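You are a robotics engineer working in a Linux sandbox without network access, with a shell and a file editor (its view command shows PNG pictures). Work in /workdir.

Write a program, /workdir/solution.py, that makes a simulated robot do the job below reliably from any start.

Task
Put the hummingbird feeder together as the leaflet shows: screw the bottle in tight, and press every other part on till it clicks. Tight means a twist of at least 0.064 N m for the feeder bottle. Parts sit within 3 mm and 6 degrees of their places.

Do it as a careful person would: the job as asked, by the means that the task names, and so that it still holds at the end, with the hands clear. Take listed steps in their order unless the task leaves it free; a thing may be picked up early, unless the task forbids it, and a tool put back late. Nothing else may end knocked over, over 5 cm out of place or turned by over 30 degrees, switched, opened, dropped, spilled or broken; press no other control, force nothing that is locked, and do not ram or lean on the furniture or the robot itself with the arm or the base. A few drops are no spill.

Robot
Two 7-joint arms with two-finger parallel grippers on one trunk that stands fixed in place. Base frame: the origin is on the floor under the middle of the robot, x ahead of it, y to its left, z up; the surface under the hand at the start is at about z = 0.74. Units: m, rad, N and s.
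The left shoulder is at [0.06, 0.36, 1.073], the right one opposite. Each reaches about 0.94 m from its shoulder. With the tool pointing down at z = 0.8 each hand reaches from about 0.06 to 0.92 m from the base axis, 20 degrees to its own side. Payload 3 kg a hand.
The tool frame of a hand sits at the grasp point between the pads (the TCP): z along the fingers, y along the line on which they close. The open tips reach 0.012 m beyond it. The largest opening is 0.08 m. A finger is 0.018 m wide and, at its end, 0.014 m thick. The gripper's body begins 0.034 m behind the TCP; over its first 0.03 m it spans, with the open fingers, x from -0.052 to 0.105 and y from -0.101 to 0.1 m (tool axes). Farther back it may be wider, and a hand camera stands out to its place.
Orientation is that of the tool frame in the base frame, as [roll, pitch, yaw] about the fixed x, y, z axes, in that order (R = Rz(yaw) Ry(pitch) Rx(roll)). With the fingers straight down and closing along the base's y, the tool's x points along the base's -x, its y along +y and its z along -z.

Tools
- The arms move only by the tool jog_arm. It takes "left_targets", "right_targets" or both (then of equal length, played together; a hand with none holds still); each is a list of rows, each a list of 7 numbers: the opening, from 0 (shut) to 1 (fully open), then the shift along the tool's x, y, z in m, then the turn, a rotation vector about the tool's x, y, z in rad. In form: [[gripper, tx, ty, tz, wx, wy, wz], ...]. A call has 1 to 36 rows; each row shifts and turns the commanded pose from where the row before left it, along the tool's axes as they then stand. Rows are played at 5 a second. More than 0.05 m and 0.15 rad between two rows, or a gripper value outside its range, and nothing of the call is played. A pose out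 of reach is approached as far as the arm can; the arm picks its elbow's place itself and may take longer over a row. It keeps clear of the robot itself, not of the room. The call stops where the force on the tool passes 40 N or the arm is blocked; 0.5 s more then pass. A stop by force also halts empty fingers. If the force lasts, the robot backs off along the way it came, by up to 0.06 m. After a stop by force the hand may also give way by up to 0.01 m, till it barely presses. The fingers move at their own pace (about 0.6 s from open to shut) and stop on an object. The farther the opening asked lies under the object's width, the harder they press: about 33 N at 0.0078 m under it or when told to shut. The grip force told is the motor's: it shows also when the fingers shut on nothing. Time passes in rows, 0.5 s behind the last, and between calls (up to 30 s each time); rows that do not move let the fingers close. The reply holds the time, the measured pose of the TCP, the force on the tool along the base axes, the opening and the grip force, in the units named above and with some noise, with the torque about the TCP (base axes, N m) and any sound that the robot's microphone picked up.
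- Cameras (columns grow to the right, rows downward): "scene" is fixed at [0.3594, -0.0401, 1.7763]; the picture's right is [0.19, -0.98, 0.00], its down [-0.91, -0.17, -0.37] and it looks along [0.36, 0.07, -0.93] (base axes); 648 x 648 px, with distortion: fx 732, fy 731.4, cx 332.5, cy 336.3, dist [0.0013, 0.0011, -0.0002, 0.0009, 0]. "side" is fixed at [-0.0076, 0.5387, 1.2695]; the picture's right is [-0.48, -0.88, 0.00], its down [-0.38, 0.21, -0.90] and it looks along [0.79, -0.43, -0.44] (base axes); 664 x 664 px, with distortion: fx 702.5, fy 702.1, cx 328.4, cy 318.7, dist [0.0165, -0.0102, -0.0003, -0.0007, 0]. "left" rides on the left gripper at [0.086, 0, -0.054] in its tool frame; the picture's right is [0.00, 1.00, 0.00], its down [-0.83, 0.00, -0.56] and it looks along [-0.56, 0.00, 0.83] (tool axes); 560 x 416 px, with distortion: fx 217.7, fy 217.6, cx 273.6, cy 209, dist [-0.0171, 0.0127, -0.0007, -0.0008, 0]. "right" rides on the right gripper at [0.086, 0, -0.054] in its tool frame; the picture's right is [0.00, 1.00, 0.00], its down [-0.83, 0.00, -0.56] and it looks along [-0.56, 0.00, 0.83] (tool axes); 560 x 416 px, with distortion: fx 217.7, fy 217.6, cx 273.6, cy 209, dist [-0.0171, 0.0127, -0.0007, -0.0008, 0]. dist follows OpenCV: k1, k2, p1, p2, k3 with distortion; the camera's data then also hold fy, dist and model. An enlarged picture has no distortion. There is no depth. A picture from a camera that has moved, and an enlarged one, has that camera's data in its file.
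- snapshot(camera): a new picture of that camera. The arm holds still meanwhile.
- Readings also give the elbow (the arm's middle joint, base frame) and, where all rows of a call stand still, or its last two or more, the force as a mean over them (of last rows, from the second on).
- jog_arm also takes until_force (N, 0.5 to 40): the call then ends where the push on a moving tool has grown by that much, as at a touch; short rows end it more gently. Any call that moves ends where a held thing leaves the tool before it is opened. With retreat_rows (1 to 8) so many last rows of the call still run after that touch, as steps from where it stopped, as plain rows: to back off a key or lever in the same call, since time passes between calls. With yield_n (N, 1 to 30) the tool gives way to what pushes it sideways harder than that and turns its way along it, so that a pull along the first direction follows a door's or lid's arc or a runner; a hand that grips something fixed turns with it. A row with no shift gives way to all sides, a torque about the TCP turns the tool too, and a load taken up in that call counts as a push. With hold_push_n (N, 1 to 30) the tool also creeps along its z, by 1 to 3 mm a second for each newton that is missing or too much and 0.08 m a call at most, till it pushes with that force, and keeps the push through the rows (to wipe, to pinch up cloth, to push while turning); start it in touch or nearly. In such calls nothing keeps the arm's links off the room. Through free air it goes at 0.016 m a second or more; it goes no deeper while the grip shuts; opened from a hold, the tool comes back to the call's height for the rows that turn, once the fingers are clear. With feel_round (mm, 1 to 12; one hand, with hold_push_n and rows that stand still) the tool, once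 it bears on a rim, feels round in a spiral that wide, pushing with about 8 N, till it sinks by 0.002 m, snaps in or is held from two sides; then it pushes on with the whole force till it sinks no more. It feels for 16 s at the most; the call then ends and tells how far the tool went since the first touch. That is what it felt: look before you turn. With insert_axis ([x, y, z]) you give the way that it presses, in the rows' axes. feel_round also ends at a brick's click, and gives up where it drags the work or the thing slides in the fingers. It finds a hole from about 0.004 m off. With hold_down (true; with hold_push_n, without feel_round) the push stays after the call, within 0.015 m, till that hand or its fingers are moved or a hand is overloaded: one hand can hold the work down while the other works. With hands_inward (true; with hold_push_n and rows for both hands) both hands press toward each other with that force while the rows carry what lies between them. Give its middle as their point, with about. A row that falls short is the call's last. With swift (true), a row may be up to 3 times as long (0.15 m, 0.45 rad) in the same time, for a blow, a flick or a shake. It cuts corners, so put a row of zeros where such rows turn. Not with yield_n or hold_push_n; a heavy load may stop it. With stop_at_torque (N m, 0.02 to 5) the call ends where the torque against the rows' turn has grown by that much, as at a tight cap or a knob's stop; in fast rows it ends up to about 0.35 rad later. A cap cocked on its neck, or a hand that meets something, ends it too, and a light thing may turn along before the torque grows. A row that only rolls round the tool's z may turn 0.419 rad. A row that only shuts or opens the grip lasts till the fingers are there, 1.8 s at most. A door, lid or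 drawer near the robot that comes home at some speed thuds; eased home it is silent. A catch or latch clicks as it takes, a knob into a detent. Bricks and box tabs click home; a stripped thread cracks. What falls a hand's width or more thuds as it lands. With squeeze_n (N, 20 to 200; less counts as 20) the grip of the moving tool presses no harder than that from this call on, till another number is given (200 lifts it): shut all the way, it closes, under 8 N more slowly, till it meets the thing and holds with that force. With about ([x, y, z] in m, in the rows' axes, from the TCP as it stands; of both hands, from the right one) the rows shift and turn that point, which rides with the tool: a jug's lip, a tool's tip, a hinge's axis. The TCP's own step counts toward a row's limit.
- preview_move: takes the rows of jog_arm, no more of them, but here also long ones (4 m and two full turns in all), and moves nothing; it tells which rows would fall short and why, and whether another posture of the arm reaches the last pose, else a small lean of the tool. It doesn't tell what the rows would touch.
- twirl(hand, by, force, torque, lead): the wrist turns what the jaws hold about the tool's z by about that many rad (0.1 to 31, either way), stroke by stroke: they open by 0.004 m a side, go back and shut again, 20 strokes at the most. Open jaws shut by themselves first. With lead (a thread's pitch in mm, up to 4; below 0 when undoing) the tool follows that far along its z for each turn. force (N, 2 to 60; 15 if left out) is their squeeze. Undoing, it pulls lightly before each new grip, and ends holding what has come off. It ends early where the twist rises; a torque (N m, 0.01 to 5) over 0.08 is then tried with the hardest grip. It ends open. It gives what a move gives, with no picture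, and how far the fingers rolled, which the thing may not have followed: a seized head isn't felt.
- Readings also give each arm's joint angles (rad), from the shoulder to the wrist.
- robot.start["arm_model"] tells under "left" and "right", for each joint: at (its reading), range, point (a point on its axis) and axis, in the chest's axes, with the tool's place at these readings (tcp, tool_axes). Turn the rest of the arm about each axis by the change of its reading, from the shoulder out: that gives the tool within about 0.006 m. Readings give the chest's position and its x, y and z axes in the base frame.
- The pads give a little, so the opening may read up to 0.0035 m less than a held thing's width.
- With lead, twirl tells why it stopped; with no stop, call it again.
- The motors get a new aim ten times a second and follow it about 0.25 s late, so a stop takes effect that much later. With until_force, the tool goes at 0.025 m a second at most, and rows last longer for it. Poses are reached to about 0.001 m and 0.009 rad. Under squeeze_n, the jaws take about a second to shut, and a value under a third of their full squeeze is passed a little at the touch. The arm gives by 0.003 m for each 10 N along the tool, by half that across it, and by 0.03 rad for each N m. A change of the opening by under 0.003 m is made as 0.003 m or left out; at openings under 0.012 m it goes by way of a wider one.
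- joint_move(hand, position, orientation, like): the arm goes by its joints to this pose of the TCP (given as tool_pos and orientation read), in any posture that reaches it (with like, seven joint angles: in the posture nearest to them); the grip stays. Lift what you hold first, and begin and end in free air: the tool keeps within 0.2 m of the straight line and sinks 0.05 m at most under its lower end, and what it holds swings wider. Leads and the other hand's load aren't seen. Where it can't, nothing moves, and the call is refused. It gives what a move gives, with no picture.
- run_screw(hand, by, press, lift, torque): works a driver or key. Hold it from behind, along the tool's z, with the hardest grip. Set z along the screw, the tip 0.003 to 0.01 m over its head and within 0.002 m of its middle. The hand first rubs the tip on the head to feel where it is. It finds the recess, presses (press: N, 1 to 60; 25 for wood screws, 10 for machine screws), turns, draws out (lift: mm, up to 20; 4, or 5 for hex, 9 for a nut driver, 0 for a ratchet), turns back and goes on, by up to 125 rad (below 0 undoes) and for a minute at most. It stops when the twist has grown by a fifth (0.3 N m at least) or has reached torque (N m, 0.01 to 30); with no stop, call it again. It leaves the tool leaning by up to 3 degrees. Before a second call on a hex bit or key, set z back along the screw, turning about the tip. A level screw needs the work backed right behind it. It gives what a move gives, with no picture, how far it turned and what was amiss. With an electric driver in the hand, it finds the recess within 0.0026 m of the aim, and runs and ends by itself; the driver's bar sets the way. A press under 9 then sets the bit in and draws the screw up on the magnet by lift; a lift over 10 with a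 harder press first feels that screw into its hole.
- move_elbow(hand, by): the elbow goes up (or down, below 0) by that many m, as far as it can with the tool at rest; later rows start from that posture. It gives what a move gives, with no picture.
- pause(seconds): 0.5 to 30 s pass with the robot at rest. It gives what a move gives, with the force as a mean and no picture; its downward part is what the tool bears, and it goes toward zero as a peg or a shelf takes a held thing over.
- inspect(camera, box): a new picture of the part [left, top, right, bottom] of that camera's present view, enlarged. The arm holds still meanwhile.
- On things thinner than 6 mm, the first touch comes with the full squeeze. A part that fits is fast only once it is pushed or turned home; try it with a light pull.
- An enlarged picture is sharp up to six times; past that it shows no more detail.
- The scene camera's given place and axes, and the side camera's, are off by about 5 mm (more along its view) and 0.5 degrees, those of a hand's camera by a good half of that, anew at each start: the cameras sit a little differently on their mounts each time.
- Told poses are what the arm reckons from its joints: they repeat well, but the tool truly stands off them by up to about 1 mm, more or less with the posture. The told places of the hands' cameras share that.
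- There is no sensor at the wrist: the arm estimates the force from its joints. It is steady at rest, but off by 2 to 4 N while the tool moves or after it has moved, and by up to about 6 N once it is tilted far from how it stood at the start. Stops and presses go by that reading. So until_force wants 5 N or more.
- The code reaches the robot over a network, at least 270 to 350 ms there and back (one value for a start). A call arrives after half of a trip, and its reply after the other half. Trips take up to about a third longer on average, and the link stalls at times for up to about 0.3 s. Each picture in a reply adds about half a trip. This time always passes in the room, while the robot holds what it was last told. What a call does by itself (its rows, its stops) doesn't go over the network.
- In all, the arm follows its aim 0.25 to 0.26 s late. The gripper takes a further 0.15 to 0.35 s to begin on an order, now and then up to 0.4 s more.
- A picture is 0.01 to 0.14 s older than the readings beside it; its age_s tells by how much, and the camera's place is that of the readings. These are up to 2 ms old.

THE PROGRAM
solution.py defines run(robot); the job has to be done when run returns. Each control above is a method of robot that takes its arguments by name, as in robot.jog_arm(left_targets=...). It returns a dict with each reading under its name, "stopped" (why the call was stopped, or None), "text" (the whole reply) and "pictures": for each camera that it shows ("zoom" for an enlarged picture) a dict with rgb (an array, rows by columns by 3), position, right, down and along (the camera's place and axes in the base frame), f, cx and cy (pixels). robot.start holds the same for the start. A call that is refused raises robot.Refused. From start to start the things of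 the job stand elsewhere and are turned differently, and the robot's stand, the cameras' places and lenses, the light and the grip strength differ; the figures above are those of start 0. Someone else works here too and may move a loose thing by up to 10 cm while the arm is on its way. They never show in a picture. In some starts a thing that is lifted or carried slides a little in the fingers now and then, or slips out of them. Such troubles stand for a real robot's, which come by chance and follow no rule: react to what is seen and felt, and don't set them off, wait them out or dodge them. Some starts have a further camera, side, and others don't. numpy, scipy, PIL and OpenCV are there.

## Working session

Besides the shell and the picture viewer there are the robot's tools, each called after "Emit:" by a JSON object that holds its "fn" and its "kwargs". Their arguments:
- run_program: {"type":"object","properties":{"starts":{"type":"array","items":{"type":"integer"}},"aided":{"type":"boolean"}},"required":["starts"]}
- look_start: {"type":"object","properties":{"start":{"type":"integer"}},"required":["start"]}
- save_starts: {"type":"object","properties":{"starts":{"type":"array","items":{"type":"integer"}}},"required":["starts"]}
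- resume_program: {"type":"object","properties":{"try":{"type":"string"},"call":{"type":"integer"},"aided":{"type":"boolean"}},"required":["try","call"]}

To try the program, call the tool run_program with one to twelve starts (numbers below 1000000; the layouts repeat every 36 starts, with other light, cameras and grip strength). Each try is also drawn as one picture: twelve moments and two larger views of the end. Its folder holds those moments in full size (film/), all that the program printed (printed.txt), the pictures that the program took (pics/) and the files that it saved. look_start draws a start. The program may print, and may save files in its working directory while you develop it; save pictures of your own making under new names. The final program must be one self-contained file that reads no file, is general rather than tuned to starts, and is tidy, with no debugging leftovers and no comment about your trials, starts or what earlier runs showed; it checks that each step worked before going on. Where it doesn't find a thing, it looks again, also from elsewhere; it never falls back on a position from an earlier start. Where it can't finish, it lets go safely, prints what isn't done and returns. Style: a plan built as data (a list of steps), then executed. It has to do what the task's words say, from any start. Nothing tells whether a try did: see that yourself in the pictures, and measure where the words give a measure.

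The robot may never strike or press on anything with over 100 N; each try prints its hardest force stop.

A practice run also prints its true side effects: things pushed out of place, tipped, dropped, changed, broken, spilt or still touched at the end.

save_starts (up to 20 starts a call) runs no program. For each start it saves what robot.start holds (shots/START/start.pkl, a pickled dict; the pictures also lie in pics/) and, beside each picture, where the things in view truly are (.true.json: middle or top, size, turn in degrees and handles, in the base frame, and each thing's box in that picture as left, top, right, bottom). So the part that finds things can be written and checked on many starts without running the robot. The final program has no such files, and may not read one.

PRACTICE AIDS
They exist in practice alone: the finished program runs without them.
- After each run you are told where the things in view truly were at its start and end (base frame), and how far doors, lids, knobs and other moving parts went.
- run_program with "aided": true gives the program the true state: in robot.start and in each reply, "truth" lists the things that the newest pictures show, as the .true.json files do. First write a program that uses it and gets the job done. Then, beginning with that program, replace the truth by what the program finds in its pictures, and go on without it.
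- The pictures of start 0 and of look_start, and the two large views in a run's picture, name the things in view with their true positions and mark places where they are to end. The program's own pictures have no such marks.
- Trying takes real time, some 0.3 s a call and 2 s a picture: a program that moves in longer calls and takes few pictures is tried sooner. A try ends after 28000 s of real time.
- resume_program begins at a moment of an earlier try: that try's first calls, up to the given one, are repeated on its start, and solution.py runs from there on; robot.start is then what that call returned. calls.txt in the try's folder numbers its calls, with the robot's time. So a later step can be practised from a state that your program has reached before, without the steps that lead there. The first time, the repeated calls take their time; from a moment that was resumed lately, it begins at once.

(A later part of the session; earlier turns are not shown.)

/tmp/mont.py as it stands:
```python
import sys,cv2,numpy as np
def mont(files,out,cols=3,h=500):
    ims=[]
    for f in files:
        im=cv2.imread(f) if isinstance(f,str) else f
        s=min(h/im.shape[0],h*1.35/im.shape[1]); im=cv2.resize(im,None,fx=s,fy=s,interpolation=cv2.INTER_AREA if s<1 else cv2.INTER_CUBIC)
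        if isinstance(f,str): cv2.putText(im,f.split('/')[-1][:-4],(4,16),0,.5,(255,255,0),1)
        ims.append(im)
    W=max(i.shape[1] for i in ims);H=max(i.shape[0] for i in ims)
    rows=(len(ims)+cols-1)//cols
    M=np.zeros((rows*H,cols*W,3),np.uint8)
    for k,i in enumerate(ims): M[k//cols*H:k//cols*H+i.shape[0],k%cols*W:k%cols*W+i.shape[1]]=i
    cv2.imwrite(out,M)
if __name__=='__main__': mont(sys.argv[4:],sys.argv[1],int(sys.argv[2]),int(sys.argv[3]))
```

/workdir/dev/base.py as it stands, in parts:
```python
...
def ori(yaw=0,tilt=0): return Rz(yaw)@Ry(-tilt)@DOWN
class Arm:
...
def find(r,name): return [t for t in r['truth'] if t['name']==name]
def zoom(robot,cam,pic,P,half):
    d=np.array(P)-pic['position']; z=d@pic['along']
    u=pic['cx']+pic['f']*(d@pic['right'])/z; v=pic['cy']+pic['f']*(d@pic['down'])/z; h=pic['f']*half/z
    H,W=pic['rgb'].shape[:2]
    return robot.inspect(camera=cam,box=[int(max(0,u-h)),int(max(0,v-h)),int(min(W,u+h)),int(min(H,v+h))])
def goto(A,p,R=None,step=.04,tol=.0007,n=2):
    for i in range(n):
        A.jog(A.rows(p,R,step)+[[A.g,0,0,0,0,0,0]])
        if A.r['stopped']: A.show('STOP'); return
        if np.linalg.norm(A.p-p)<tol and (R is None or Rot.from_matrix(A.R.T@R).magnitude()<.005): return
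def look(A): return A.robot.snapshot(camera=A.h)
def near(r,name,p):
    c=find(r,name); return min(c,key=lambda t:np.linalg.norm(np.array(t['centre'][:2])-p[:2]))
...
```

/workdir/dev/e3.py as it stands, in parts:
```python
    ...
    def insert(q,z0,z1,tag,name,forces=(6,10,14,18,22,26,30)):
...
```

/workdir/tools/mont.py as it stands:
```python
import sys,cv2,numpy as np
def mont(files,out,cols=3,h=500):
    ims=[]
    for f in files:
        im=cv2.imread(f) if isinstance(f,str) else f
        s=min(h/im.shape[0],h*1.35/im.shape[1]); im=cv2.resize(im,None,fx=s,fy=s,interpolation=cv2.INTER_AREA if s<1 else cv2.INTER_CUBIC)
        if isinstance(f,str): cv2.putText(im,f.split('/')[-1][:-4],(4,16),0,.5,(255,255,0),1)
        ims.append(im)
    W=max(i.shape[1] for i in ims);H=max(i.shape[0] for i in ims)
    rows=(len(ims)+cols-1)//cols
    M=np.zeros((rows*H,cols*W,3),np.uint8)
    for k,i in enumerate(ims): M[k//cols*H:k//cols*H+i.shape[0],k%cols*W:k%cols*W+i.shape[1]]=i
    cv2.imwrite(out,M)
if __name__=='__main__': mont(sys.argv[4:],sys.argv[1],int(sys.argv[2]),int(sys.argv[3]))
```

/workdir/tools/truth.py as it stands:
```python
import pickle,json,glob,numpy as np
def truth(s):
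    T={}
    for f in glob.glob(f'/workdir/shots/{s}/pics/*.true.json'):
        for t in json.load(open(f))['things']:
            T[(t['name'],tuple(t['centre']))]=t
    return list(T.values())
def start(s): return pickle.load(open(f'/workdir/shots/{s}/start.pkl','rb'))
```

Emit:
{"fn": "resume_program", "kwargs": {"try": "runs/009_start24", "call": 48, "aided": true}}

```text
start 24: the program ran to its end; ended at 143 s after 54 calls; force stops 1, the hardest at 40 N; side effects: feeder cover is still touched; picture: runs/010_start24/film.png
truly, at the start (base frame, m): nectar dish middle [0.712, -0.161, 0.761], turned 85.0 degrees; feeder cover middle [0.67, 0.094, 0.752], turned 70.0 degrees; feeder flower middle [0.535, 0.241, 0.749], turned 138.0 degrees; bee guard middle [0.674, -0.452, 0.748], turned 53.0 degrees; feeder flower middle [0.824, -0.008, 0.749], turned -9.0 degrees; bee guard middle [0.541, -0.3, 0.748], turned -64.0 degrees; feeder flower middle [0.684, 0.266, 0.749], turned 102.0 degrees; bee guard middle [0.75, -0.539, 0.748], turned -123.0 degrees; feeder flower middle [0.619, 0.364, 0.749], turned 35.0 degrees; bee guard middle [0.577, -0.273, 0.748], turned -89.0 degrees; feeder bottle middle [0.754, -0.477, 0.768], turned -28.0 degrees; hanger cap middle [0.579, -0.402, 0.76], turned 158.0 degrees; draining peg middle [0.709, -0.37, 0.761], turned -63.0 degrees
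truly, at the end (base frame, m): nectar dish middle [0.718, -0.186, 0.761], turned 123.0 degrees; feeder cover middle [0.718, -0.186, 0.77], turned 107.0 degrees; feeder flower middle [0.535, 0.241, 0.749], turned 138.0 degrees; bee guard middle [0.674, -0.452, 0.748], turned 53.0 degrees; feeder flower middle [0.824, -0.008, 0.749], turned -9.0 degrees; bee guard middle [0.541, -0.3, 0.748], turned -64.0 degrees; feeder flower middle [0.684, 0.266, 0.749], turned 102.0 degrees; bee guard middle [0.75, -0.539, 0.748], turned -123.0 degrees; feeder flower middle [0.619, 0.364, 0.749], turned 35.0 degrees; bee guard middle [0.577, -0.273, 0.748], turned -89.0 degrees; feeder bottle middle [0.59, -0.452, 0.768], turned -43.0 degrees; hanger cap middle [0.578, -0.401, 0.76], turned 158.0 degrees; leaflet middle [1.06, -0.17, 0.873], turned -94.0 degrees; draining peg middle [0.709, -0.37, 0.761], turned -63.0 degrees
.717, -0.146, 0.761] 82.0 rel 235.0 -1.429
[122.9] turn 12 right p=[ 0.846  -0.1324  0.8287] rpy=[2.189 0.728 2.211] f=[0.4 1.7 2.1] t=[-0.1   0.04 -0.06] gap=0.0 gf=25.8 stop= []
     [0.732, 0.804] -43.0 [0.717, -0.146, 0.761] 82.0 rel 235.0 -1.218
[127.0] turn 18 right p=[ 0.886  -0.1246  0.8121] rpy=[2.105 0.524 2.057] f=[3.3 0.4 7.8] t=[-0.33  0.35  0.05] gap=0.0 gf=25.6 stop= []
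     [0.732, 0.804] -43.0 [0.715, -0.151, 0.765] 89.0 rel 228.0 -0.965
[131.1] turn 18 right p=[ 0.9113 -0.1228  0.8062] rpy=[2.093 0.314 1.942] f=[-2.4 -6.3 19.1] t=[-1.18  1.52  0.55] gap=0.0 gf=26.0 stop= []
     [0.732, 0.804] -43.0 [0.711, -0.165, 0.765] 113.0 rel 204.0 0.4
[134.8] turn 24 right p=[ 0.9225 -0.117   0.8054] rpy=[2.11  0.272 1.908] f=[1.  0.4 2.9] t=[ 0.1   0.11 -0.03] gap=0.0 gf=0.0 stop=stopped in row 3 (right hand): the arm was blocked; the commanded pose is now the measured ['right hand out of reach, approached as far as the arm can: row 3 (row 3: joint 2 at its end (1 is at the shoulder); short by 0.0 m and 0.052 rad)', 'the right wrist leant on something, up to 24 N', 'stops so far: 2, the hardest at 40 N']
     [0.732, 0.804] -43.0 [0.716, -0.183, 0.761] 122.0 rel 195.0 1.018
[137.7] turn 24 right p=[ 0.9276 -0.1162  0.8076] rpy=[2.1   0.269 1.904] f=[2.2 1.9 2.3] t=[-0.05  0.09 -0.15] gap=0.0 gf=0.0 stop= ['right hand out of reach, approached as far as the arm can: row 1 (row 1: the arm is stretched; short by 0.0 m and 0.052 rad)', 'the right forearm leant on something, up to 9 N', 'stops so far: 2, the hardest at 40 N']
     [0.732, 0.804] -43.0 [0.717, -0.184, 0.761] 122.0 rel 195.0 1.457
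[140.2] turn 30 right p=[ 0.9276 -0.1161  0.8076] rpy=[2.1   0.267 1.904] f=[2.2 1.9 2.3] t=[-0.04  0.08 -0.15] gap=0.0 gf=0.0 stop= ['right hand out of reach, approached as far as the arm can: row 1 (row 1: joint 2 at its end (1 is at the shoulder); short by 0.0 m and 0.052 rad)', 'the right forearm leant on something, up to 10 N', 'stops so far: 2, the hardest at 40 N']
     [0.732, 0.804] -43.0 [0.717, -0.184, 0.761] 122.0 rel 195.0 1.457
[142.7] turn 30 right p=[ 0.9276 -0.1145  0.8083] rpy=[2.1   0.267 1.904] f=[ 1.8 -0.6  1.2] t=[ 0.15 -0.03  0.09] gap=0.0 gf=0.1 stop= ['right hand out of reach, approached as far as the arm can: row 1 (row 1: the arm is stretched; short by 0.0 m and 0.052 rad)', 'the right forearm leant on something, up to 13 N', 'stops so far: 2, the hardest at 40 N']
     [0.732, 0.804] -43.0 [0.718, -0.186, 0.761] 123.0 rel 194.0 1.487
```

```bash
cd /workdir; cut -c1-260 $(ls -d runs/* | tail -1)/printed.txt | sed 's/right p=//; s/gap=.*gf=[0-9.]*//' | head -24
```

```text
[78.4] unload [ 0.6941 -0.3716  0.9197] rpy=[ 3.138  1.136 -2.943] f=[ 1.2 -0.2  2.2] t=[0.11 0.11 0.05]  stop= []
     [0.732, 0.804] -43.0 [0.713, -0.161, 0.761] 86.0 rel 231.0 -3.512
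[88.6] turn [ 0.7202 -0.158   0.8915] rpy=[-2.054 -0.386 -1.175] f=[0.7 0.3 3.2] t=[ 0.1   0.05 -0.03]  stop= []
     [0.732, 0.804] -43.0 [0.713, -0.161, 0.761] 86.0 rel 231.0 -3.37
[90.9] turn [ 0.7252 -0.1578  0.8887] rpy=[-2.021 -0.162 -1.292] f=[0.3 1.4 3.4] t=[-0.08  0.17 -0.05]  stop= []
     [0.732, 0.804] -43.0 [0.713, -0.161, 0.761] 86.0 rel 231.0 -3.234
[93.2] turn [ 0.7301 -0.1559  0.8867] rpy=[-2.019  0.058 -1.403] f=[0.1 1.3 2.9] t=[-0.06  0.05 -0.15]  stop= []
     [0.732, 0.804] -43.0 [0.713, -0.161, 0.761] 86.0 rel 231.0 -3.096
[95.5] turn [ 0.7338 -0.1555  0.8843] rpy=[-2.035  0.281 -1.51 ] f=[1.4 0.7 2.2] t=[-0.02 -0.01 -0.05]  stop= []
     [0.732, 0.804] -43.0 [0.713, -0.161, 0.761] 86.0 rel 231.0 -2.969
[97.8] turn [ 0.7386 -0.1548  0.882 ] rpy=[-2.089  0.501 -1.642] f=[0.2 1.1 2.6] t=[-0.12  0.02 -0.17]  stop= []
     [0.732, 0.804] -43.0 [0.713, -0.161, 0.761] 86.0 rel 231.0 -2.833
[100.0] turn [ 0.744  -0.1529  0.88  ] rpy=[-2.175  0.716 -1.799] f=[0.8 0.2 1.8] t=[ 0.2  -0.07  0.02]  stop= []
     [0.732, 0.804] -43.0 [0.713, -0.161, 0.761] 86.0 rel 231.0 -2.602
[102.3] turn [ 0.749  -0.1528  0.8773] rpy=[-2.345  0.908 -2.03 ] f=[0.9 0.3 2. ] t=[ 0.14  0.01 -0.11]  stop= []
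     [0.732, 0.804] -43.0 [0.713, -0.161, 0.761] 86.0 rel 231.0 -2.358
[106.4] turn 4 [ 0.7581 -0.1504  0.873 ] rpy=[-2.649  1.058 -2.397] f=[0.1 2.7 1.1] t=[-0.07 -0.1  -0.18]  stop= []
     [0.732, 0.804] -43.0 [0.713, -0.161, 0.761] 86.0 rel 231.0 -2.124
[110.5] turn 8 [ 0.7778 -0.1469  0.8632] rpy=[-3.122  1.128 -2.922] f=[0.5 0.6 3.7] t=[-0.01  0.1  -0.02]  stop= []
     [0.732, 0.804] -43.0 [0.713, -0.161, 0.761] 86.0 rel 231.0 -1.873
[114.7] turn 8 [ 0.7965 -0.1433  0.8548] rpy=[2.68  1.061 2.824] f=[0.1 0.1 1.8] t=[ 0.04  0.02 -0.03]  stop= []
     [0.732, 0.804] -43.0 [0.713, -0.161, 0.761] 86.0 rel 231.0 -1.62
[118.8] turn 12 [ 0.8176 -0.1391  0.8439] rpy=[2.363 0.922 2.449] f=[1.4 1.5 2.6] t=[ 0.    0.21 -0.14]  stop= []
     [0.732, 0.804] -43.0 [0.717, -0.146, 0.761] 82.0 rel 235.0 -1.429
```

```bash
cd /workdir; tail -2 runs/009_start24/calls.txt
```

```text
124 182.9 s jog_arm
125 183.2 s snapshot
```

Emit:
{"fn": "resume_program", "kwargs": {"try": "runs/009_start24", "call": 125, "aided": true}}

```text
start 24: the program ran to its end; ended at 258 s after 55 calls; force stops 0; side effects: feeder bottle is still touched; picture: runs/011_start24/film.png
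truly, at the start (base frame, m): nectar dish middle [0.712, -0.161, 0.761], turned 85.0 degrees; feeder cover middle [0.67, 0.094, 0.752], turned 70.0 degrees; feeder flower middle [0.535, 0.241, 0.749], turned 138.0 degrees; bee guard middle [0.674, -0.452, 0.748], turned 53.0 degrees; feeder flower middle [0.824, -0.008, 0.749], turned -9.0 degrees; bee guard middle [0.541, -0.3, 0.748], turned -64.0 degrees; feeder flower middle [0.684, 0.266, 0.749], turned 102.0 degrees; bee guard middle [0.75, -0.539, 0.748], turned -123.0 degrees; feeder flower middle [0.619, 0.364, 0.749], turned 35.0 degrees; bee guard middle [0.577, -0.273, 0.748], turned -89.0 degrees; feeder bottle middle [0.754, -0.477, 0.768], turned -28.0 degrees; hanger cap middle [0.579, -0.402, 0.76], turned 158.0 degrees; draining peg middle [0.709, -0.37, 0.761], turned -63.0 degrees
truly, at the end (base frame, m): nectar dish middle [0.72, -0.157, 0.761], turned 32.0 degrees; feeder cover middle [0.72, -0.157, 0.77], turned 16.0 degrees; feeder flower middle [0.535, 0.241, 0.749], turned 138.0 degrees; bee guard middle [0.674, -0.452, 0.748], turned 53.0 degrees; feeder flower middle [0.824, -0.008, 0.749], turned -9.0 degrees; bee guard middle [0.541, -0.3, 0.748], turned -64.0 degrees; feeder flower middle [0.684, 0.266, 0.749], turned 102.0 degrees; bee guard middle [0.75, -0.539, 0.748], turned -123.0 degrees; feeder flower middle [0.619, 0.364, 0.749], turned 35.0 degrees; bee guard middle [0.577, -0.273, 0.748], turned -89.0 degrees; feeder bottle middle [0.72, -0.157, 0.843], turned 138.0 degrees; hanger cap middle [0.579, -0.402, 0.76], turned 158.0 degrees; draining peg middle [0.708, -0.371, 0.761], turned -63.0 degrees; leaflet middle [1.06, -0.17, 0.873], turned -94.0 degrees
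-1.7  0.4  2.3] t=[ 0.1  -0.19 -0.01] gap=0.0555 gf=33.0 stop= []
     [0.768, 0.921] -66.0 [0.716, -0.158, 0.761] 72.0 rel 222.0 -1.26
[215.8] turn 4 right p=[ 0.7161 -0.1588  0.8911] rpy=[-3.14   0.    -1.275] f=[-0.9  0.5  2.5] t=[ 0.08 -0.21  0.06] gap=0.0555 gf=32.7 stop= []
     [0.767, 0.921] -80.0 [0.716, -0.158, 0.761] 71.0 rel 209.0 -1.023
[219.9] turn 8 right p=[ 0.7158 -0.1587  0.8908] rpy=[-3.14   0.    -1.531] f=[-0.9 -3.   6.8] t=[0.17 0.06 0.19] gap=0.0555 gf=32.8 stop= []
     [0.767, 0.92] -95.0 [0.716, -0.158, 0.761] 70.0 rel 195.0 -0.775
[224.0] turn 8 right p=[ 0.7163 -0.1576  0.891 ] rpy=[-3.14   0.    -1.775] f=[-2.   1.1  9.4] t=[ 0.02 -0.02  0.07] gap=0.0555 gf=32.6 stop= []
     [0.767, 0.92] -109.0 [0.717, -0.157, 0.761] 69.0 rel 182.0 -0.541
[228.1] turn 12 right p=[ 0.7163 -0.1576  0.8908] rpy=[-3.138  0.002 -2.025] f=[-0.9 -0.3 11.2] t=[ 0.06 -0.14  0.17] gap=0.0555 gf=33.5 stop= []
     [0.767, 0.92] -123.0 [0.717, -0.157, 0.761] 69.0 rel 168.0 -0.304
[232.2] turn 12 right p=[ 0.7165 -0.1575  0.8906] rpy=[-3.14   0.003 -2.271] f=[-2.2  1.  13.1] t=[-0.16  0.    0.15] gap=0.0555 gf=33.0 stop= []
     [0.767, 0.92] -137.0 [0.717, -0.157, 0.761] 69.0 rel 154.0 -0.073
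[236.3] turn 18 right p=[ 0.7168 -0.1575  0.8901] rpy=[-3.14   0.005 -2.519] f=[-1.5  0.4 15.8] t=[-0.01 -0.23  0.04] gap=0.0555 gf=32.2 stop= []
     [0.767, 0.92] -152.0 [0.717, -0.157, 0.761] 69.0 rel 139.0 0.162
[240.4] turn 18 right p=[ 0.7168 -0.1573  0.8899] rpy=[-3.14   0.003 -2.766] f=[-1.9  1.2 17.3] t=[ 0.03 -0.25  0.14] gap=0.0555 gf=32.9 stop= []
     [0.766, 0.92] -166.0 [0.717, -0.157, 0.761] 69.0 rel 125.0 0.391
[244.5] turn 24 right p=[ 0.7169 -0.1571  0.8897] rpy=[-3.14   0.003 -3.016] f=[-3.9  0.6 23.4] t=[-0.14 -0.07  0.26] gap=0.0555 gf=33.3 stop= []
     [0.766, 0.919] 180.0 [0.717, -0.157, 0.761] 69.0 rel 111.0 0.625
[248.6] turn 24 right p=[ 0.7181 -0.1572  0.8898] rpy=[3.14  0.005 3.023] f=[ 0.6  0.8 23.9] t=[-0.25  0.07  0.45] gap=0.0555 gf=32.6 stop= []
     [0.766, 0.919] 166.0 [0.719, -0.157, 0.761] 60.0 rel 106.0 0.848
[252.7] turn 30 right p=[ 0.7189 -0.1567  0.8895] rpy=[3.14  0.011 2.782] f=[-0.4 -1.4 31.4] t=[-0.1  -0.11  0.63] gap=0.0555 gf=32.4 stop= []
     [0.766, 0.919] 152.0 [0.719, -0.157, 0.761] 46.0 rel 106.0 1.072
[257.0] turn 30 right p=[ 0.719  -0.157   0.8892] rpy=[3.136 0.009 2.529] f=[ 0.5 -0.2 29.1] t=[ 0.07 -0.03  0.72] gap=0.0556 gf=33.4 stop= []
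     [0.766, 0.919] 138.0 [0.72, -0.157, 0.761] 32.0 rel 106.0 1.304
```

```bash
cd /workdir; cut -c1-260 $(ls -d runs/* | tail -1)/printed.txt | sed 's/right p=//; s/gap=.*gf=[0-9.]*//' | head -20
```

```text
[186.7] unload [ 0.7163 -0.1593  0.886 ] rpy=[-3.14   0.005 -2.585] f=[-1.9  1.6  8.7] t=[-0.2  -0.46  0.06]  stop= []
     [0.769, 0.922] 34.0 [0.716, -0.159, 0.761] 82.0 rel 312.0 -2.965
[197.8] turn [ 0.7164 -0.1586  0.8924] rpy=[-3.14  -0.002  0.471] f=[-0.4 -0.4  4.9] t=[-0.1  -0.04 -0.09]  stop= []
     [0.768, 0.921] 20.0 [0.716, -0.159, 0.761] 82.0 rel 298.0 -2.721
[200.2] turn [ 0.716  -0.1589  0.8922] rpy=[-3.14  -0.002  0.218] f=[-1.  -0.4  4.9] t=[ 0.06 -0.14  0.08]  stop= []
     [0.768, 0.921] 5.0 [0.715, -0.159, 0.761] 82.0 rel 283.0 -2.473
[202.5] turn [ 0.7161 -0.1593  0.892 ] rpy=[-3.14  -0.002 -0.026] f=[ 0.  -1.6  4.1] t=[0.35 0.06 0.16]  stop= []
     [0.768, 0.921] -9.0 [0.715, -0.159, 0.761] 82.0 rel 269.0 -2.232
[204.8] turn [ 0.716  -0.1589  0.8919] rpy=[-3.14   0.    -0.281] f=[-1.5 -0.8  4. ] t=[0.16 0.   0.02]  stop= []
     [0.768, 0.921] -23.0 [0.715, -0.159, 0.761] 80.0 rel 257.0 -1.984
[207.1] turn [ 0.716  -0.159   0.8919] rpy=[ 3.141  0.    -0.526] f=[ 0.7 -1.   3.6] t=[0.15 0.06 0.2 ]  stop= []
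     [0.768, 0.921] -37.0 [0.715, -0.159, 0.761] 77.0 rel 246.0 -1.747
[209.4] turn [ 0.7158 -0.1589  0.8916] rpy=[-3.138  0.002 -0.778] f=[-1.9  1.4  3.4] t=[-0.01 -0.29  0.05]  stop= []
     [0.768, 0.921] -52.0 [0.715, -0.158, 0.761] 74.0 rel 234.0 -1.499
[211.7] turn [ 0.7161 -0.1588  0.8915] rpy=[-3.138  0.002 -1.026] f=[-1.7  0.4  2.3] t=[ 0.1  -0.19 -0.01]  stop= []
     [0.768, 0.921] -66.0 [0.716, -0.158, 0.761] 72.0 rel 222.0 -1.26
[215.8] turn 4 [ 0.7161 -0.1588  0.8911] rpy=[-3.14   0.    -1.275] f=[-0.9  0.5  2.5] t=[ 0.08 -0.21  0.06]  stop= []
     [0.767, 0.921] -80.0 [0.716, -0.158, 0.761] 71.0 rel 209.0 -1.023
[219.9] turn 8 [ 0.7158 -0.1587  0.8908] rpy=[-3.14   0.    -1.531] f=[-0.9 -3.   6.8] t=[0.17 0.06 0.19]  stop= []
     [0.767, 0.92] -95.0 [0.716, -0.158, 0.761] 70.0 rel 195.0 -0.775
```

```bash
cd /workdir; cat > dev/e8.py <<'E'
def run(robot):
    T=robot.start; data=[]
    arms={'left':Arm(robot,'left'),'right':Arm(robot,'right')}
    def rec(A,r,key,tag,c):
        data.append(dict(tag=tag,pic=r['pictures'][key],p=A.p.copy(),R=A.R.copy(),gap=A.gap,hand=A.h,truth=r['truth'],centre=c))
    S={'left':np.array([.06,.36]),'right':np.array([.06,-.36])}
    park={'left':[.36,.42,1.05],'right':[.36,-.42,1.05]}
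    for h in arms: goto(arms[h],park[h],ori())
    for h in arms:
        A=arms[h]
        for y in (.35,0,) if h=='left' else (-.35,0):
            goto(A,[.55,y,1.05],ori(0,-.25)); rec(A,look(A),h,'survey',None)
        goto(A,[.5,park[h][1],1.0],ori())
        for name,half,z in (('nectar dish',.12,.85),('feeder cover',.09,.83),('feeder flower',.022,.83),('bee guard',.018,.83),('hanger cap',.032,.84),('draining peg',.05,.85),('feeder bottle',.09,.87)):
            t=min(find(T,name),key=lambda t:abs(np.linalg.norm(t['centre'][:2]-S[h])-.55)); c=np.array(t['centre'])
            if np.linalg.norm(c[:2]-S[h])>.76 or (h=='left' and name not in('feeder cover','feeder flower')): continue
            for yaw,back,dz in ((0,0,0),(-1.5,.02,0),(0,-.05,.04),(1.5,.02,0),(0,.08,-.01)):
                R=ori(yaw); p=np.array([c[0],c[1],z+dz])+back*R[:,0]
                goto(A,p,R,n=1); r=look(A); c=np.array(near(r,name,c)['centre'])
                rec(A,r,h,name,c); rec(A,zoom(robot,h,r['pictures'][h],c,half),'zoom',name,c)
            goto(A,A.p+[0,0,.05],ori())
        goto(A,park[h],ori())
    pickle.dump(data,open('data.pkl','wb'))
E
cat dev/base.py dev/e8.py > solution.py
```

```text
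(no output)
```

Emit:
{"fn": "run_program", "kwargs": {"starts": [24,16,20], "aided": true}}

```text
start 24: the program ran to its end; ended at 199 s after 137 calls; force stops 0; side effects: none; picture: runs/012_start24/film.png
truly, at the start (base frame, m): nectar dish middle [0.712, -0.161, 0.761], turned 85.0 degrees; feeder cover middle [0.67, 0.094, 0.752], turned 70.0 degrees; feeder flower middle [0.535, 0.241, 0.749], turned 138.0 degrees; bee guard middle [0.674, -0.452, 0.748], turned 53.0 degrees; feeder flower middle [0.824, -0.008, 0.749], turned -9.0 degrees; bee guard middle [0.541, -0.3, 0.748], turned -64.0 degrees; feeder flower middle [0.684, 0.266, 0.749], turned 102.0 degrees; bee guard middle [0.75, -0.539, 0.748], turned -123.0 degrees; feeder flower middle [0.619, 0.364, 0.749], turned 35.0 degrees; bee guard middle [0.577, -0.273, 0.748], turned -89.0 degrees; feeder bottle middle [0.754, -0.477, 0.768], turned -28.0 degrees; hanger cap middle [0.579, -0.402, 0.76], turned 158.0 degrees; draining peg middle [0.709, -0.37, 0.761], turned -63.0 degrees
truly, at the end (base frame, m): nectar dish middle [0.712, -0.161, 0.761], turned 85.0 degrees; feeder cover middle [0.67, 0.094, 0.752], turned 70.0 degrees; feeder flower middle [0.535, 0.241, 0.749], turned 138.0 degrees; bee guard middle [0.674, -0.452, 0.748], turned 53.0 degrees; feeder flower middle [0.824, -0.008, 0.749], turned -9.0 degrees; bee guard middle [0.541, -0.3, 0.748], turned -64.0 degrees; feeder flower middle [0.684, 0.266, 0.749], turned 102.0 degrees; bee guard middle [0.75, -0.539, 0.748], turned -123.0 degrees; feeder flower middle [0.619, 0.364, 0.749], turned 35.0 degrees; bee guard middle [0.577, -0.273, 0.748], turned -89.0 degrees; feeder bottle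 middle [0.754, -0.477, 0.768], turned -28.0 degrees; hanger cap middle [0.579, -0.402, 0.76], turned 158.0 degrees

start 16: the program ran to its end; ended at 201 s after 138 calls; force stops 0; side effects: none; picture: runs/012_start16/film.png
truly, at the start (base frame, m): nectar dish middle [0.722, -0.119, 0.761], turned -90.0 degrees; feeder cover middle [0.806, 0.128, 0.752], turned 81.0 degrees; feeder flower middle [0.55, -0.143, 0.749], turned -18.0 degrees; bee guard middle [0.855, -0.209, 0.748], turned 41.0 degrees; feeder flower middle [0.704, 0.306, 0.749], turned 94.0 degrees; bee guard middle [0.574, -0.367, 0.748], turned 85.0 degrees; feeder flower middle [0.647, 0.187, 0.749], turned -141.0 degrees; bee guard middle [0.716, -0.435, 0.748], turned -29.0 degrees; feeder flower middle [0.64, 0.117, 0.749], turned -14.0 degrees; bee guard middle [0.628, -0.267, 0.748], turned -51.0 degrees; feeder bottle middle [0.565, -0.323, 0.768], turned 143.0 degrees; hanger cap middle [0.534, -0.44, 0.76], turned 27.0 degrees; draining peg middle [0.772, -0.329, 0.761], turned -90.0 degrees
truly, at the end (base frame, m): nectar dish middle [0.722, -0.119, 0.761], turned -90.0 degrees; feeder cover middle [0.806, 0.128, 0.752], turned 81.0 degrees; feeder flower middle [0.55, -0.143, 0.749], turned -18.0 degrees; bee guard middle [0.855, -0.209, 0.748], turned 41.0 degrees; feeder flower middle [0.704, 0.306, 0.749], turned 94.0 degrees; bee guard middle [0.574, -0.367, 0.748], turned 85.0 degrees; feeder flower middle [0.647, 0.187, 0.749], turned -141.0 degrees; bee guard middle [0.716, -0.435, 0.748], turned -29.0 degrees; feeder flower middle [0.64, 0.117, 0.749], turned -14.0 degrees; bee guard middle [0.628, -0.267, 0.748], turned -51.0 degrees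; feeder bottle middle [0.565, -0.323, 0.768], turned 143.0 degrees; hanger cap middle [0.534, -0.44, 0.76], turned 27.0 degrees

start 20: the program ran to its end; ended at 206 s after 139 calls; force stops 0; side effects: none; picture: runs/012_start20/film.png
truly, at the start (base frame, m): nectar dish middle [0.703, -0.005, 0.761], turned -1.0 degrees; feeder cover middle [0.758, 0.374, 0.752], turned -27.0 degrees; feeder flower middle [0.647, 0.172, 0.749], turned -85.0 degrees; bee guard middle [0.668, -0.473, 0.748], turned 67.0 degrees; feeder flower middle [0.577, 0.242, 0.749], turned -157.0 degrees; bee guard middle [0.701, -0.144, 0.748], turned 114.0 degrees; feeder flower middle [0.56, 0.363, 0.749], turned 33.0 degrees; bee guard middle [0.555, -0.068, 0.748], turned -2.0 degrees; feeder flower middle [0.794, 0.145, 0.749], turned -159.0 degrees; bee guard middle [0.547, -0.11, 0.748], turned -99.0 degrees; feeder bottle middle [0.587, -0.347, 0.768], turned -72.0 degrees; hanger cap middle [0.717, -0.329, 0.76], turned -64.0 degrees; draining peg middle [0.772, -0.229, 0.761], turned -90.0 degrees
truly, at the end (base frame, m): nectar dish middle [0.703, -0.005, 0.761], turned -1.0 degrees; feeder cover middle [0.758, 0.374, 0.752], turned -27.0 degrees; feeder flower middle [0.647, 0.172, 0.749], turned -85.0 degrees; bee guard middle [0.668, -0.473, 0.748], turned 67.0 degrees; feeder flower middle [0.577, 0.242, 0.749], turned -157.0 degrees; bee guard middle [0.701, -0.144, 0.748], turned 114.0 degrees; feeder flower middle [0.56, 0.363, 0.749], turned 33.0 degrees; bee guard middle [0.555, -0.068, 0.748], turned -2.0 degrees; feeder flower middle [0.794, 0.145, 0.749], turned -159.0 degrees; bee guard middle [0.547, -0.11, 0.748], turned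 -99.0 degrees; feeder bottle middle [0.587, -0.347, 0.768], turned -72.0 degrees; hanger cap middle [0.717, -0.329, 0.76], turned -64.0 degrees
```

```bash
cd /workdir; ls runs/012_start24; python3 - <<'E'
import pickle,sys,cv2; sys.path.insert(0,'tools')
from mont import mont
D=pickle.load(open('runs/012_start24/data.pkl','rb')); print(len(D))
D2=pickle.load(open('runs/012_start16/data.pkl','rb'))
ims=[d['pic']['rgb'][:,:,::-1].copy() for d in D+D2 if d['tag']=='survey'][:4]
for name in ('nectar dish','feeder cover','hanger cap','draining peg','feeder bottle','bee guard'):
    z=[d for d in D if d['tag']==name and d['hand']=='right' and 'dist' not in d['pic']]
    ims+=[z[0]['pic']['rgb'][:,:,::-1].copy(),z[4]['pic']['rgb'][:,:,::-1].copy()]
mont(ims,'/tmp/a.png',4,360)
E
```

```text
calls.txt
data.pkl
film
film.png
pics
printed.txt
solution.py
74Traceback (most recent call last):
  File "<stdin>", line 8, in <module>
IndexError: list index out of range
```

View /tmp/a.png

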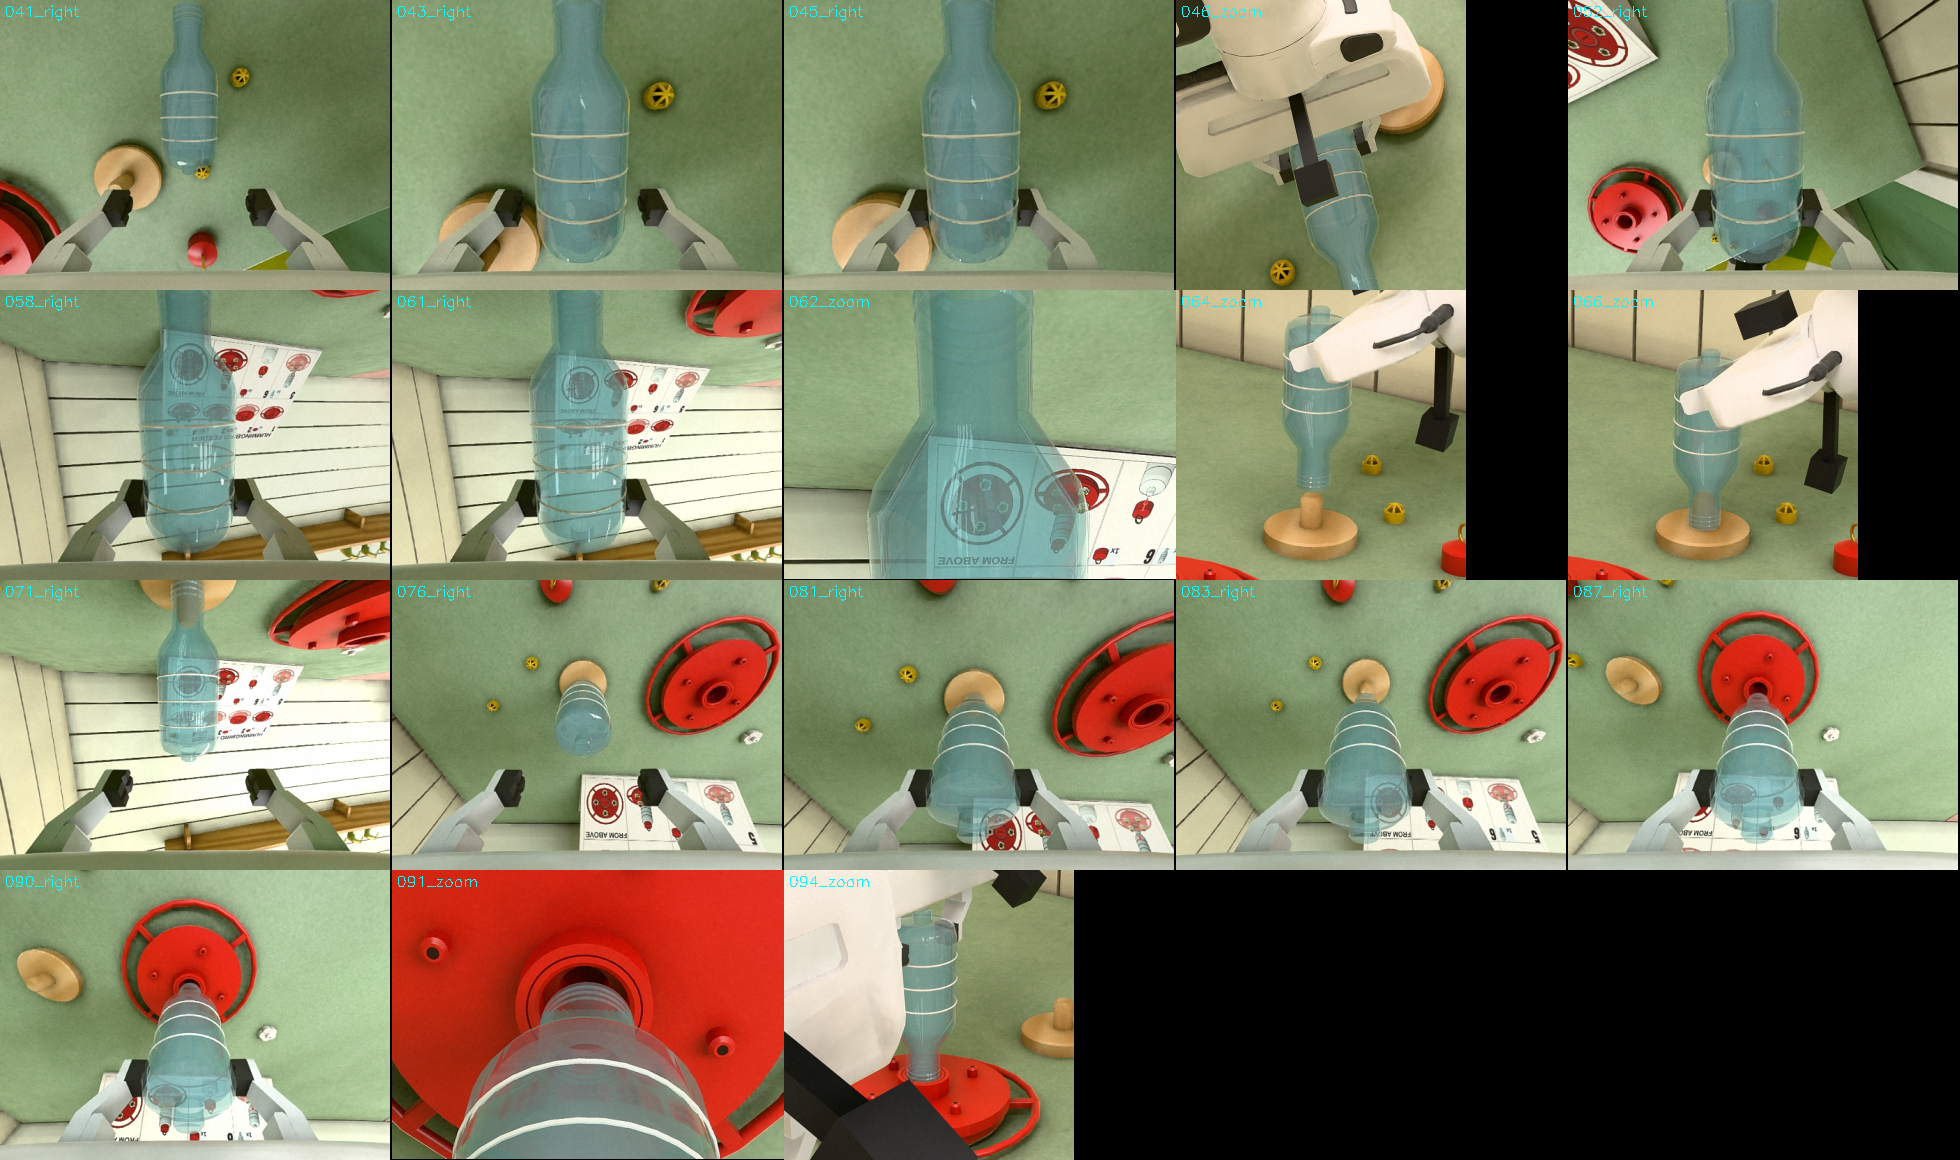

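```bash
cd /workdir; python3 - <<'E'
import pickle,sys,cv2; sys.path.insert(0,'tools')
from mont import mont
D=pickle.load(open('runs/012_start24/data.pkl','rb')); print(len(D))
D2=pickle.load(open('runs/012_start16/data.pkl','rb'))
ims=[d['pic']['rgb'][:,:,::-1].copy() for d in D+D2 if d['tag']=='survey'][:4]
for name in ('nectar dish','feeder cover','hanger cap','draining peg','feeder bottle','bee guard'):
    z=[d for d in D if d['tag']==name and 'dist' not in d['pic']]
    ims+=[z[0]['pic']['rgb'][:,:,::-1].copy(),z[4]['pic']['rgb'][:,:,::-1].copy()]
mont(ims,'/tmp/a.png',4,360)
E
```

```text
74
```

View /tmp/a.png

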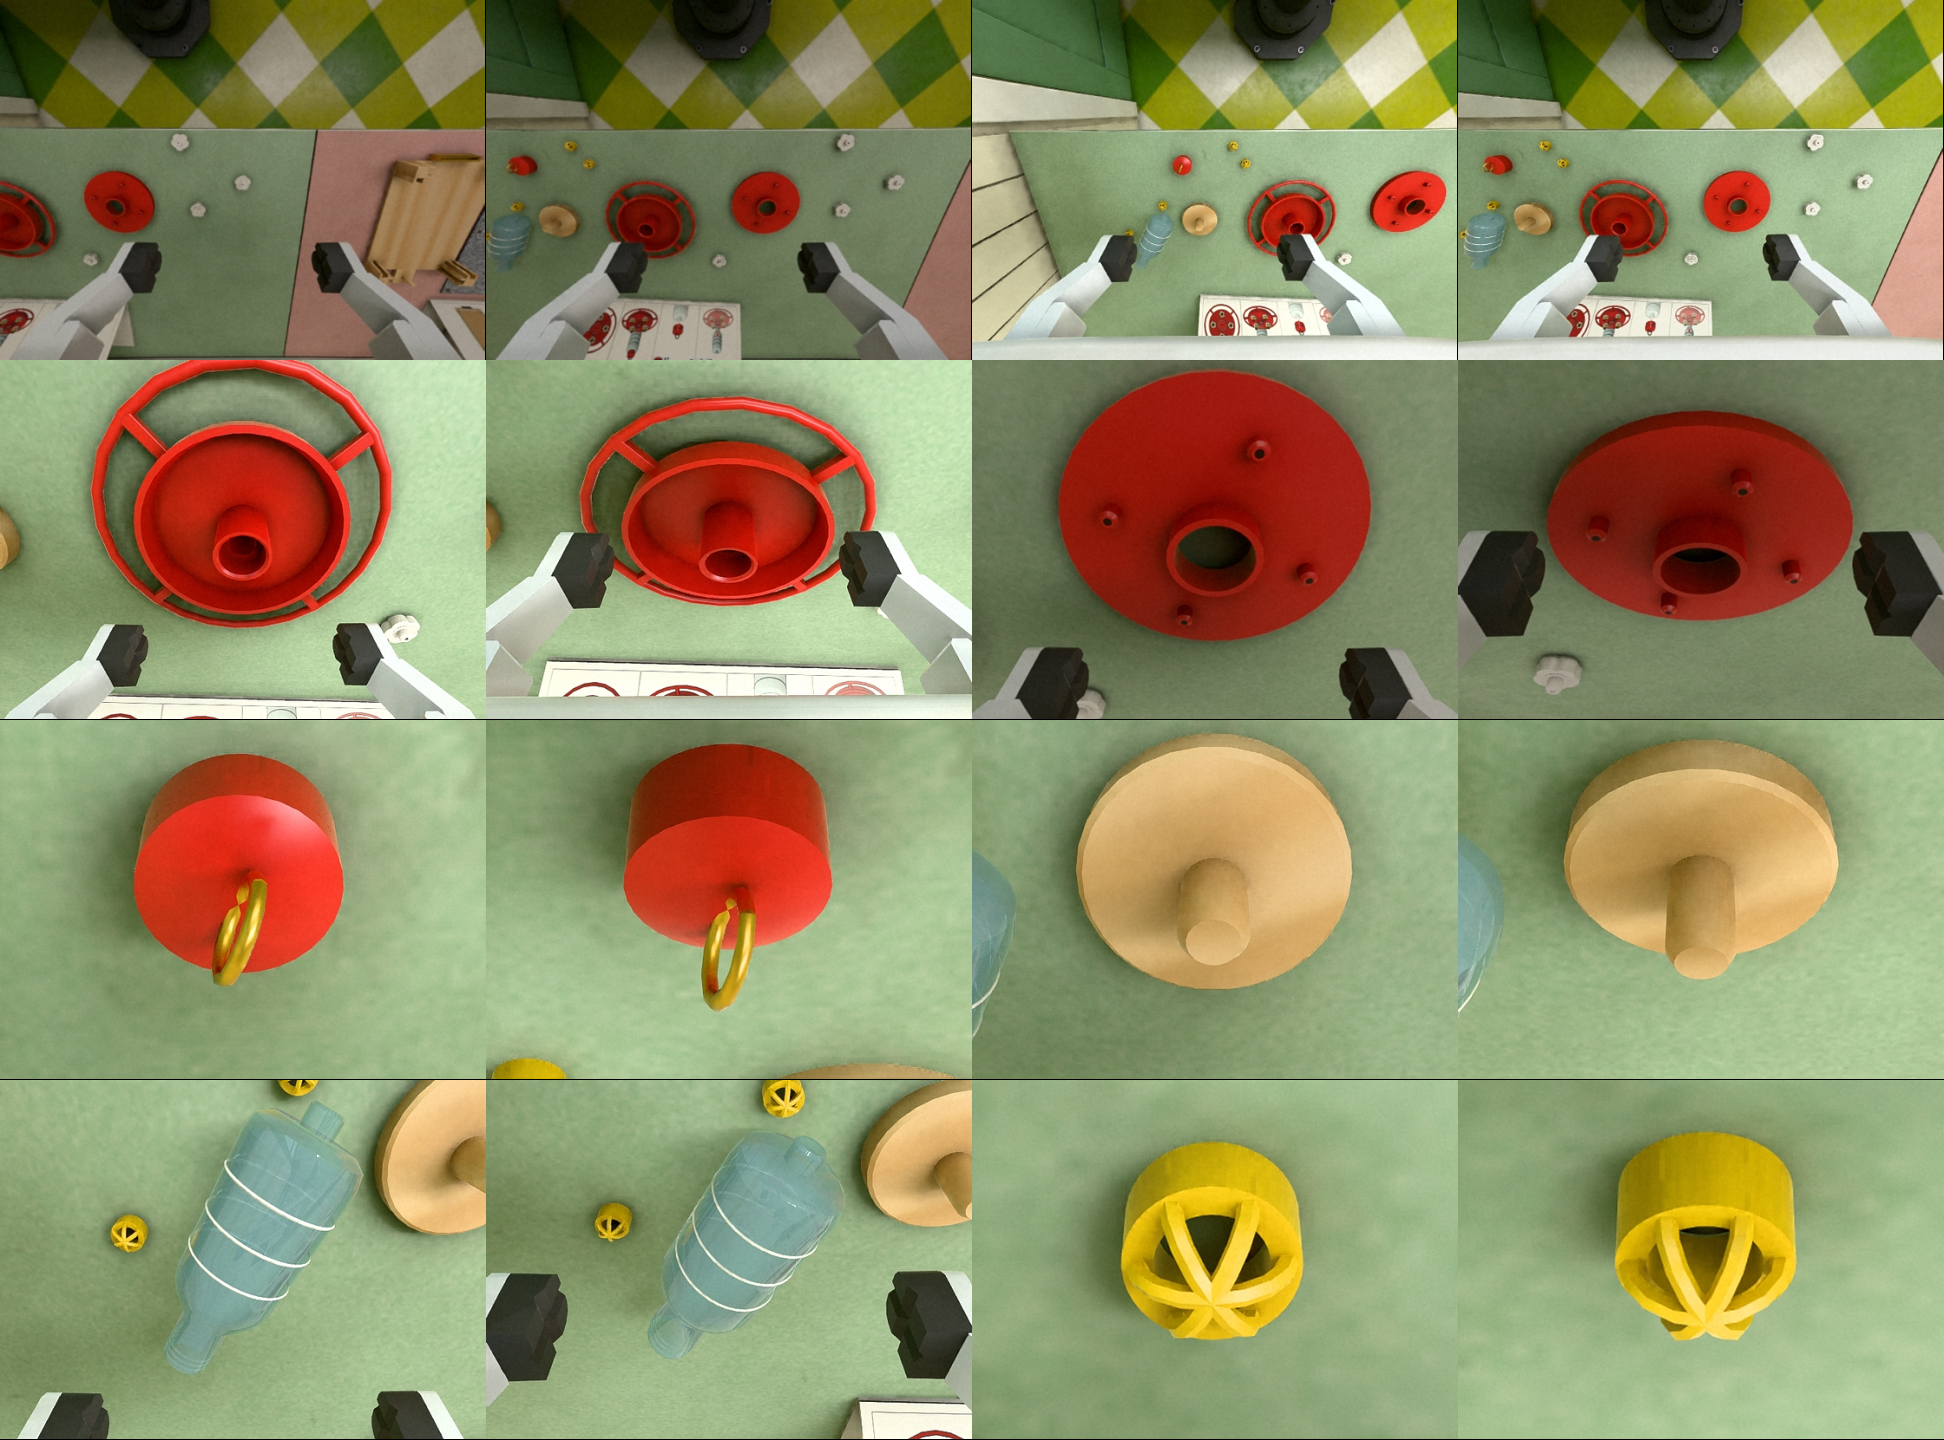

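```bash
cd /workdir; cat > /tmp/col.py <<'E'
import sys; sys.path.insert(0,'/workdir/tools')
from truth import *
import cv2, collections
def proj(c,P):
    d=np.array(P)-c['position']; z=d@c['along']; return c['cx']+c['f']*(d@c['right'])/z, c['cy']+c['f']*(d@c['down'])/z
S=collections.defaultdict(list)
for s in range(36):
    d=start(s)
    for cam,c in d['pictures'].items():
        im=c['rgb'].astype(float)+8
        th=json.load(open(f'/workdir/shots/{s}/pics/000_{cam}.true.json'))['things']
        uv=np.dstack([np.log(im[...,0]/im[...,1]),np.log(im[...,2]/im[...,1]),np.log(im.sum(2))])
        tab=[]
        for t in th:
            if t['name'] in('feeder flower','bee guard'):
                l,tp,r,b=t['box']; w=r-l
                tab.append(uv[max(0,tp-w):b+w,max(0,l-w):r+w].reshape(-1,3))
        if len(tab)<2: continue
        t0=np.median(np.vstack(tab),0); S['table'].append(t0)
        for t in th:
            l,tp,r,b=t['box']; cx=(l+r)//2; cy=(tp+b)//2; w=max(1,(r-l)//5); h=max(1,(b-tp)//5)
            S[t['name']].append(np.median(uv[cy-h:cy+h+1,cx-w:cx+w+1].reshape(-1,3),0)-t0)
np.set_printoptions(precision=2,suppress=True)
for k,v in S.items():
    v=np.array(v); print(k,len(v)); 
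    for i,n in enumerate('uvL'): print('   ',n,np.nanpercentile(v[:,i],[0,5,10,50,90,95,100]))
E
python3 /tmp/col.py 2>/dev/null
```

```text
(no output)
```

```bash
cd /workdir; mv /tmp/col.py tools/colstat.py; python3 -W ignore tools/colstat.py 2>&1 | tail -40
```

```text
Traceback (most recent call last):
  File "/workdir/tools/colstat.py", line 16, in <module>
    l,tp,r,b=t['box']; w=r-l
             ~^^^^^^^
KeyError: 'box'
```

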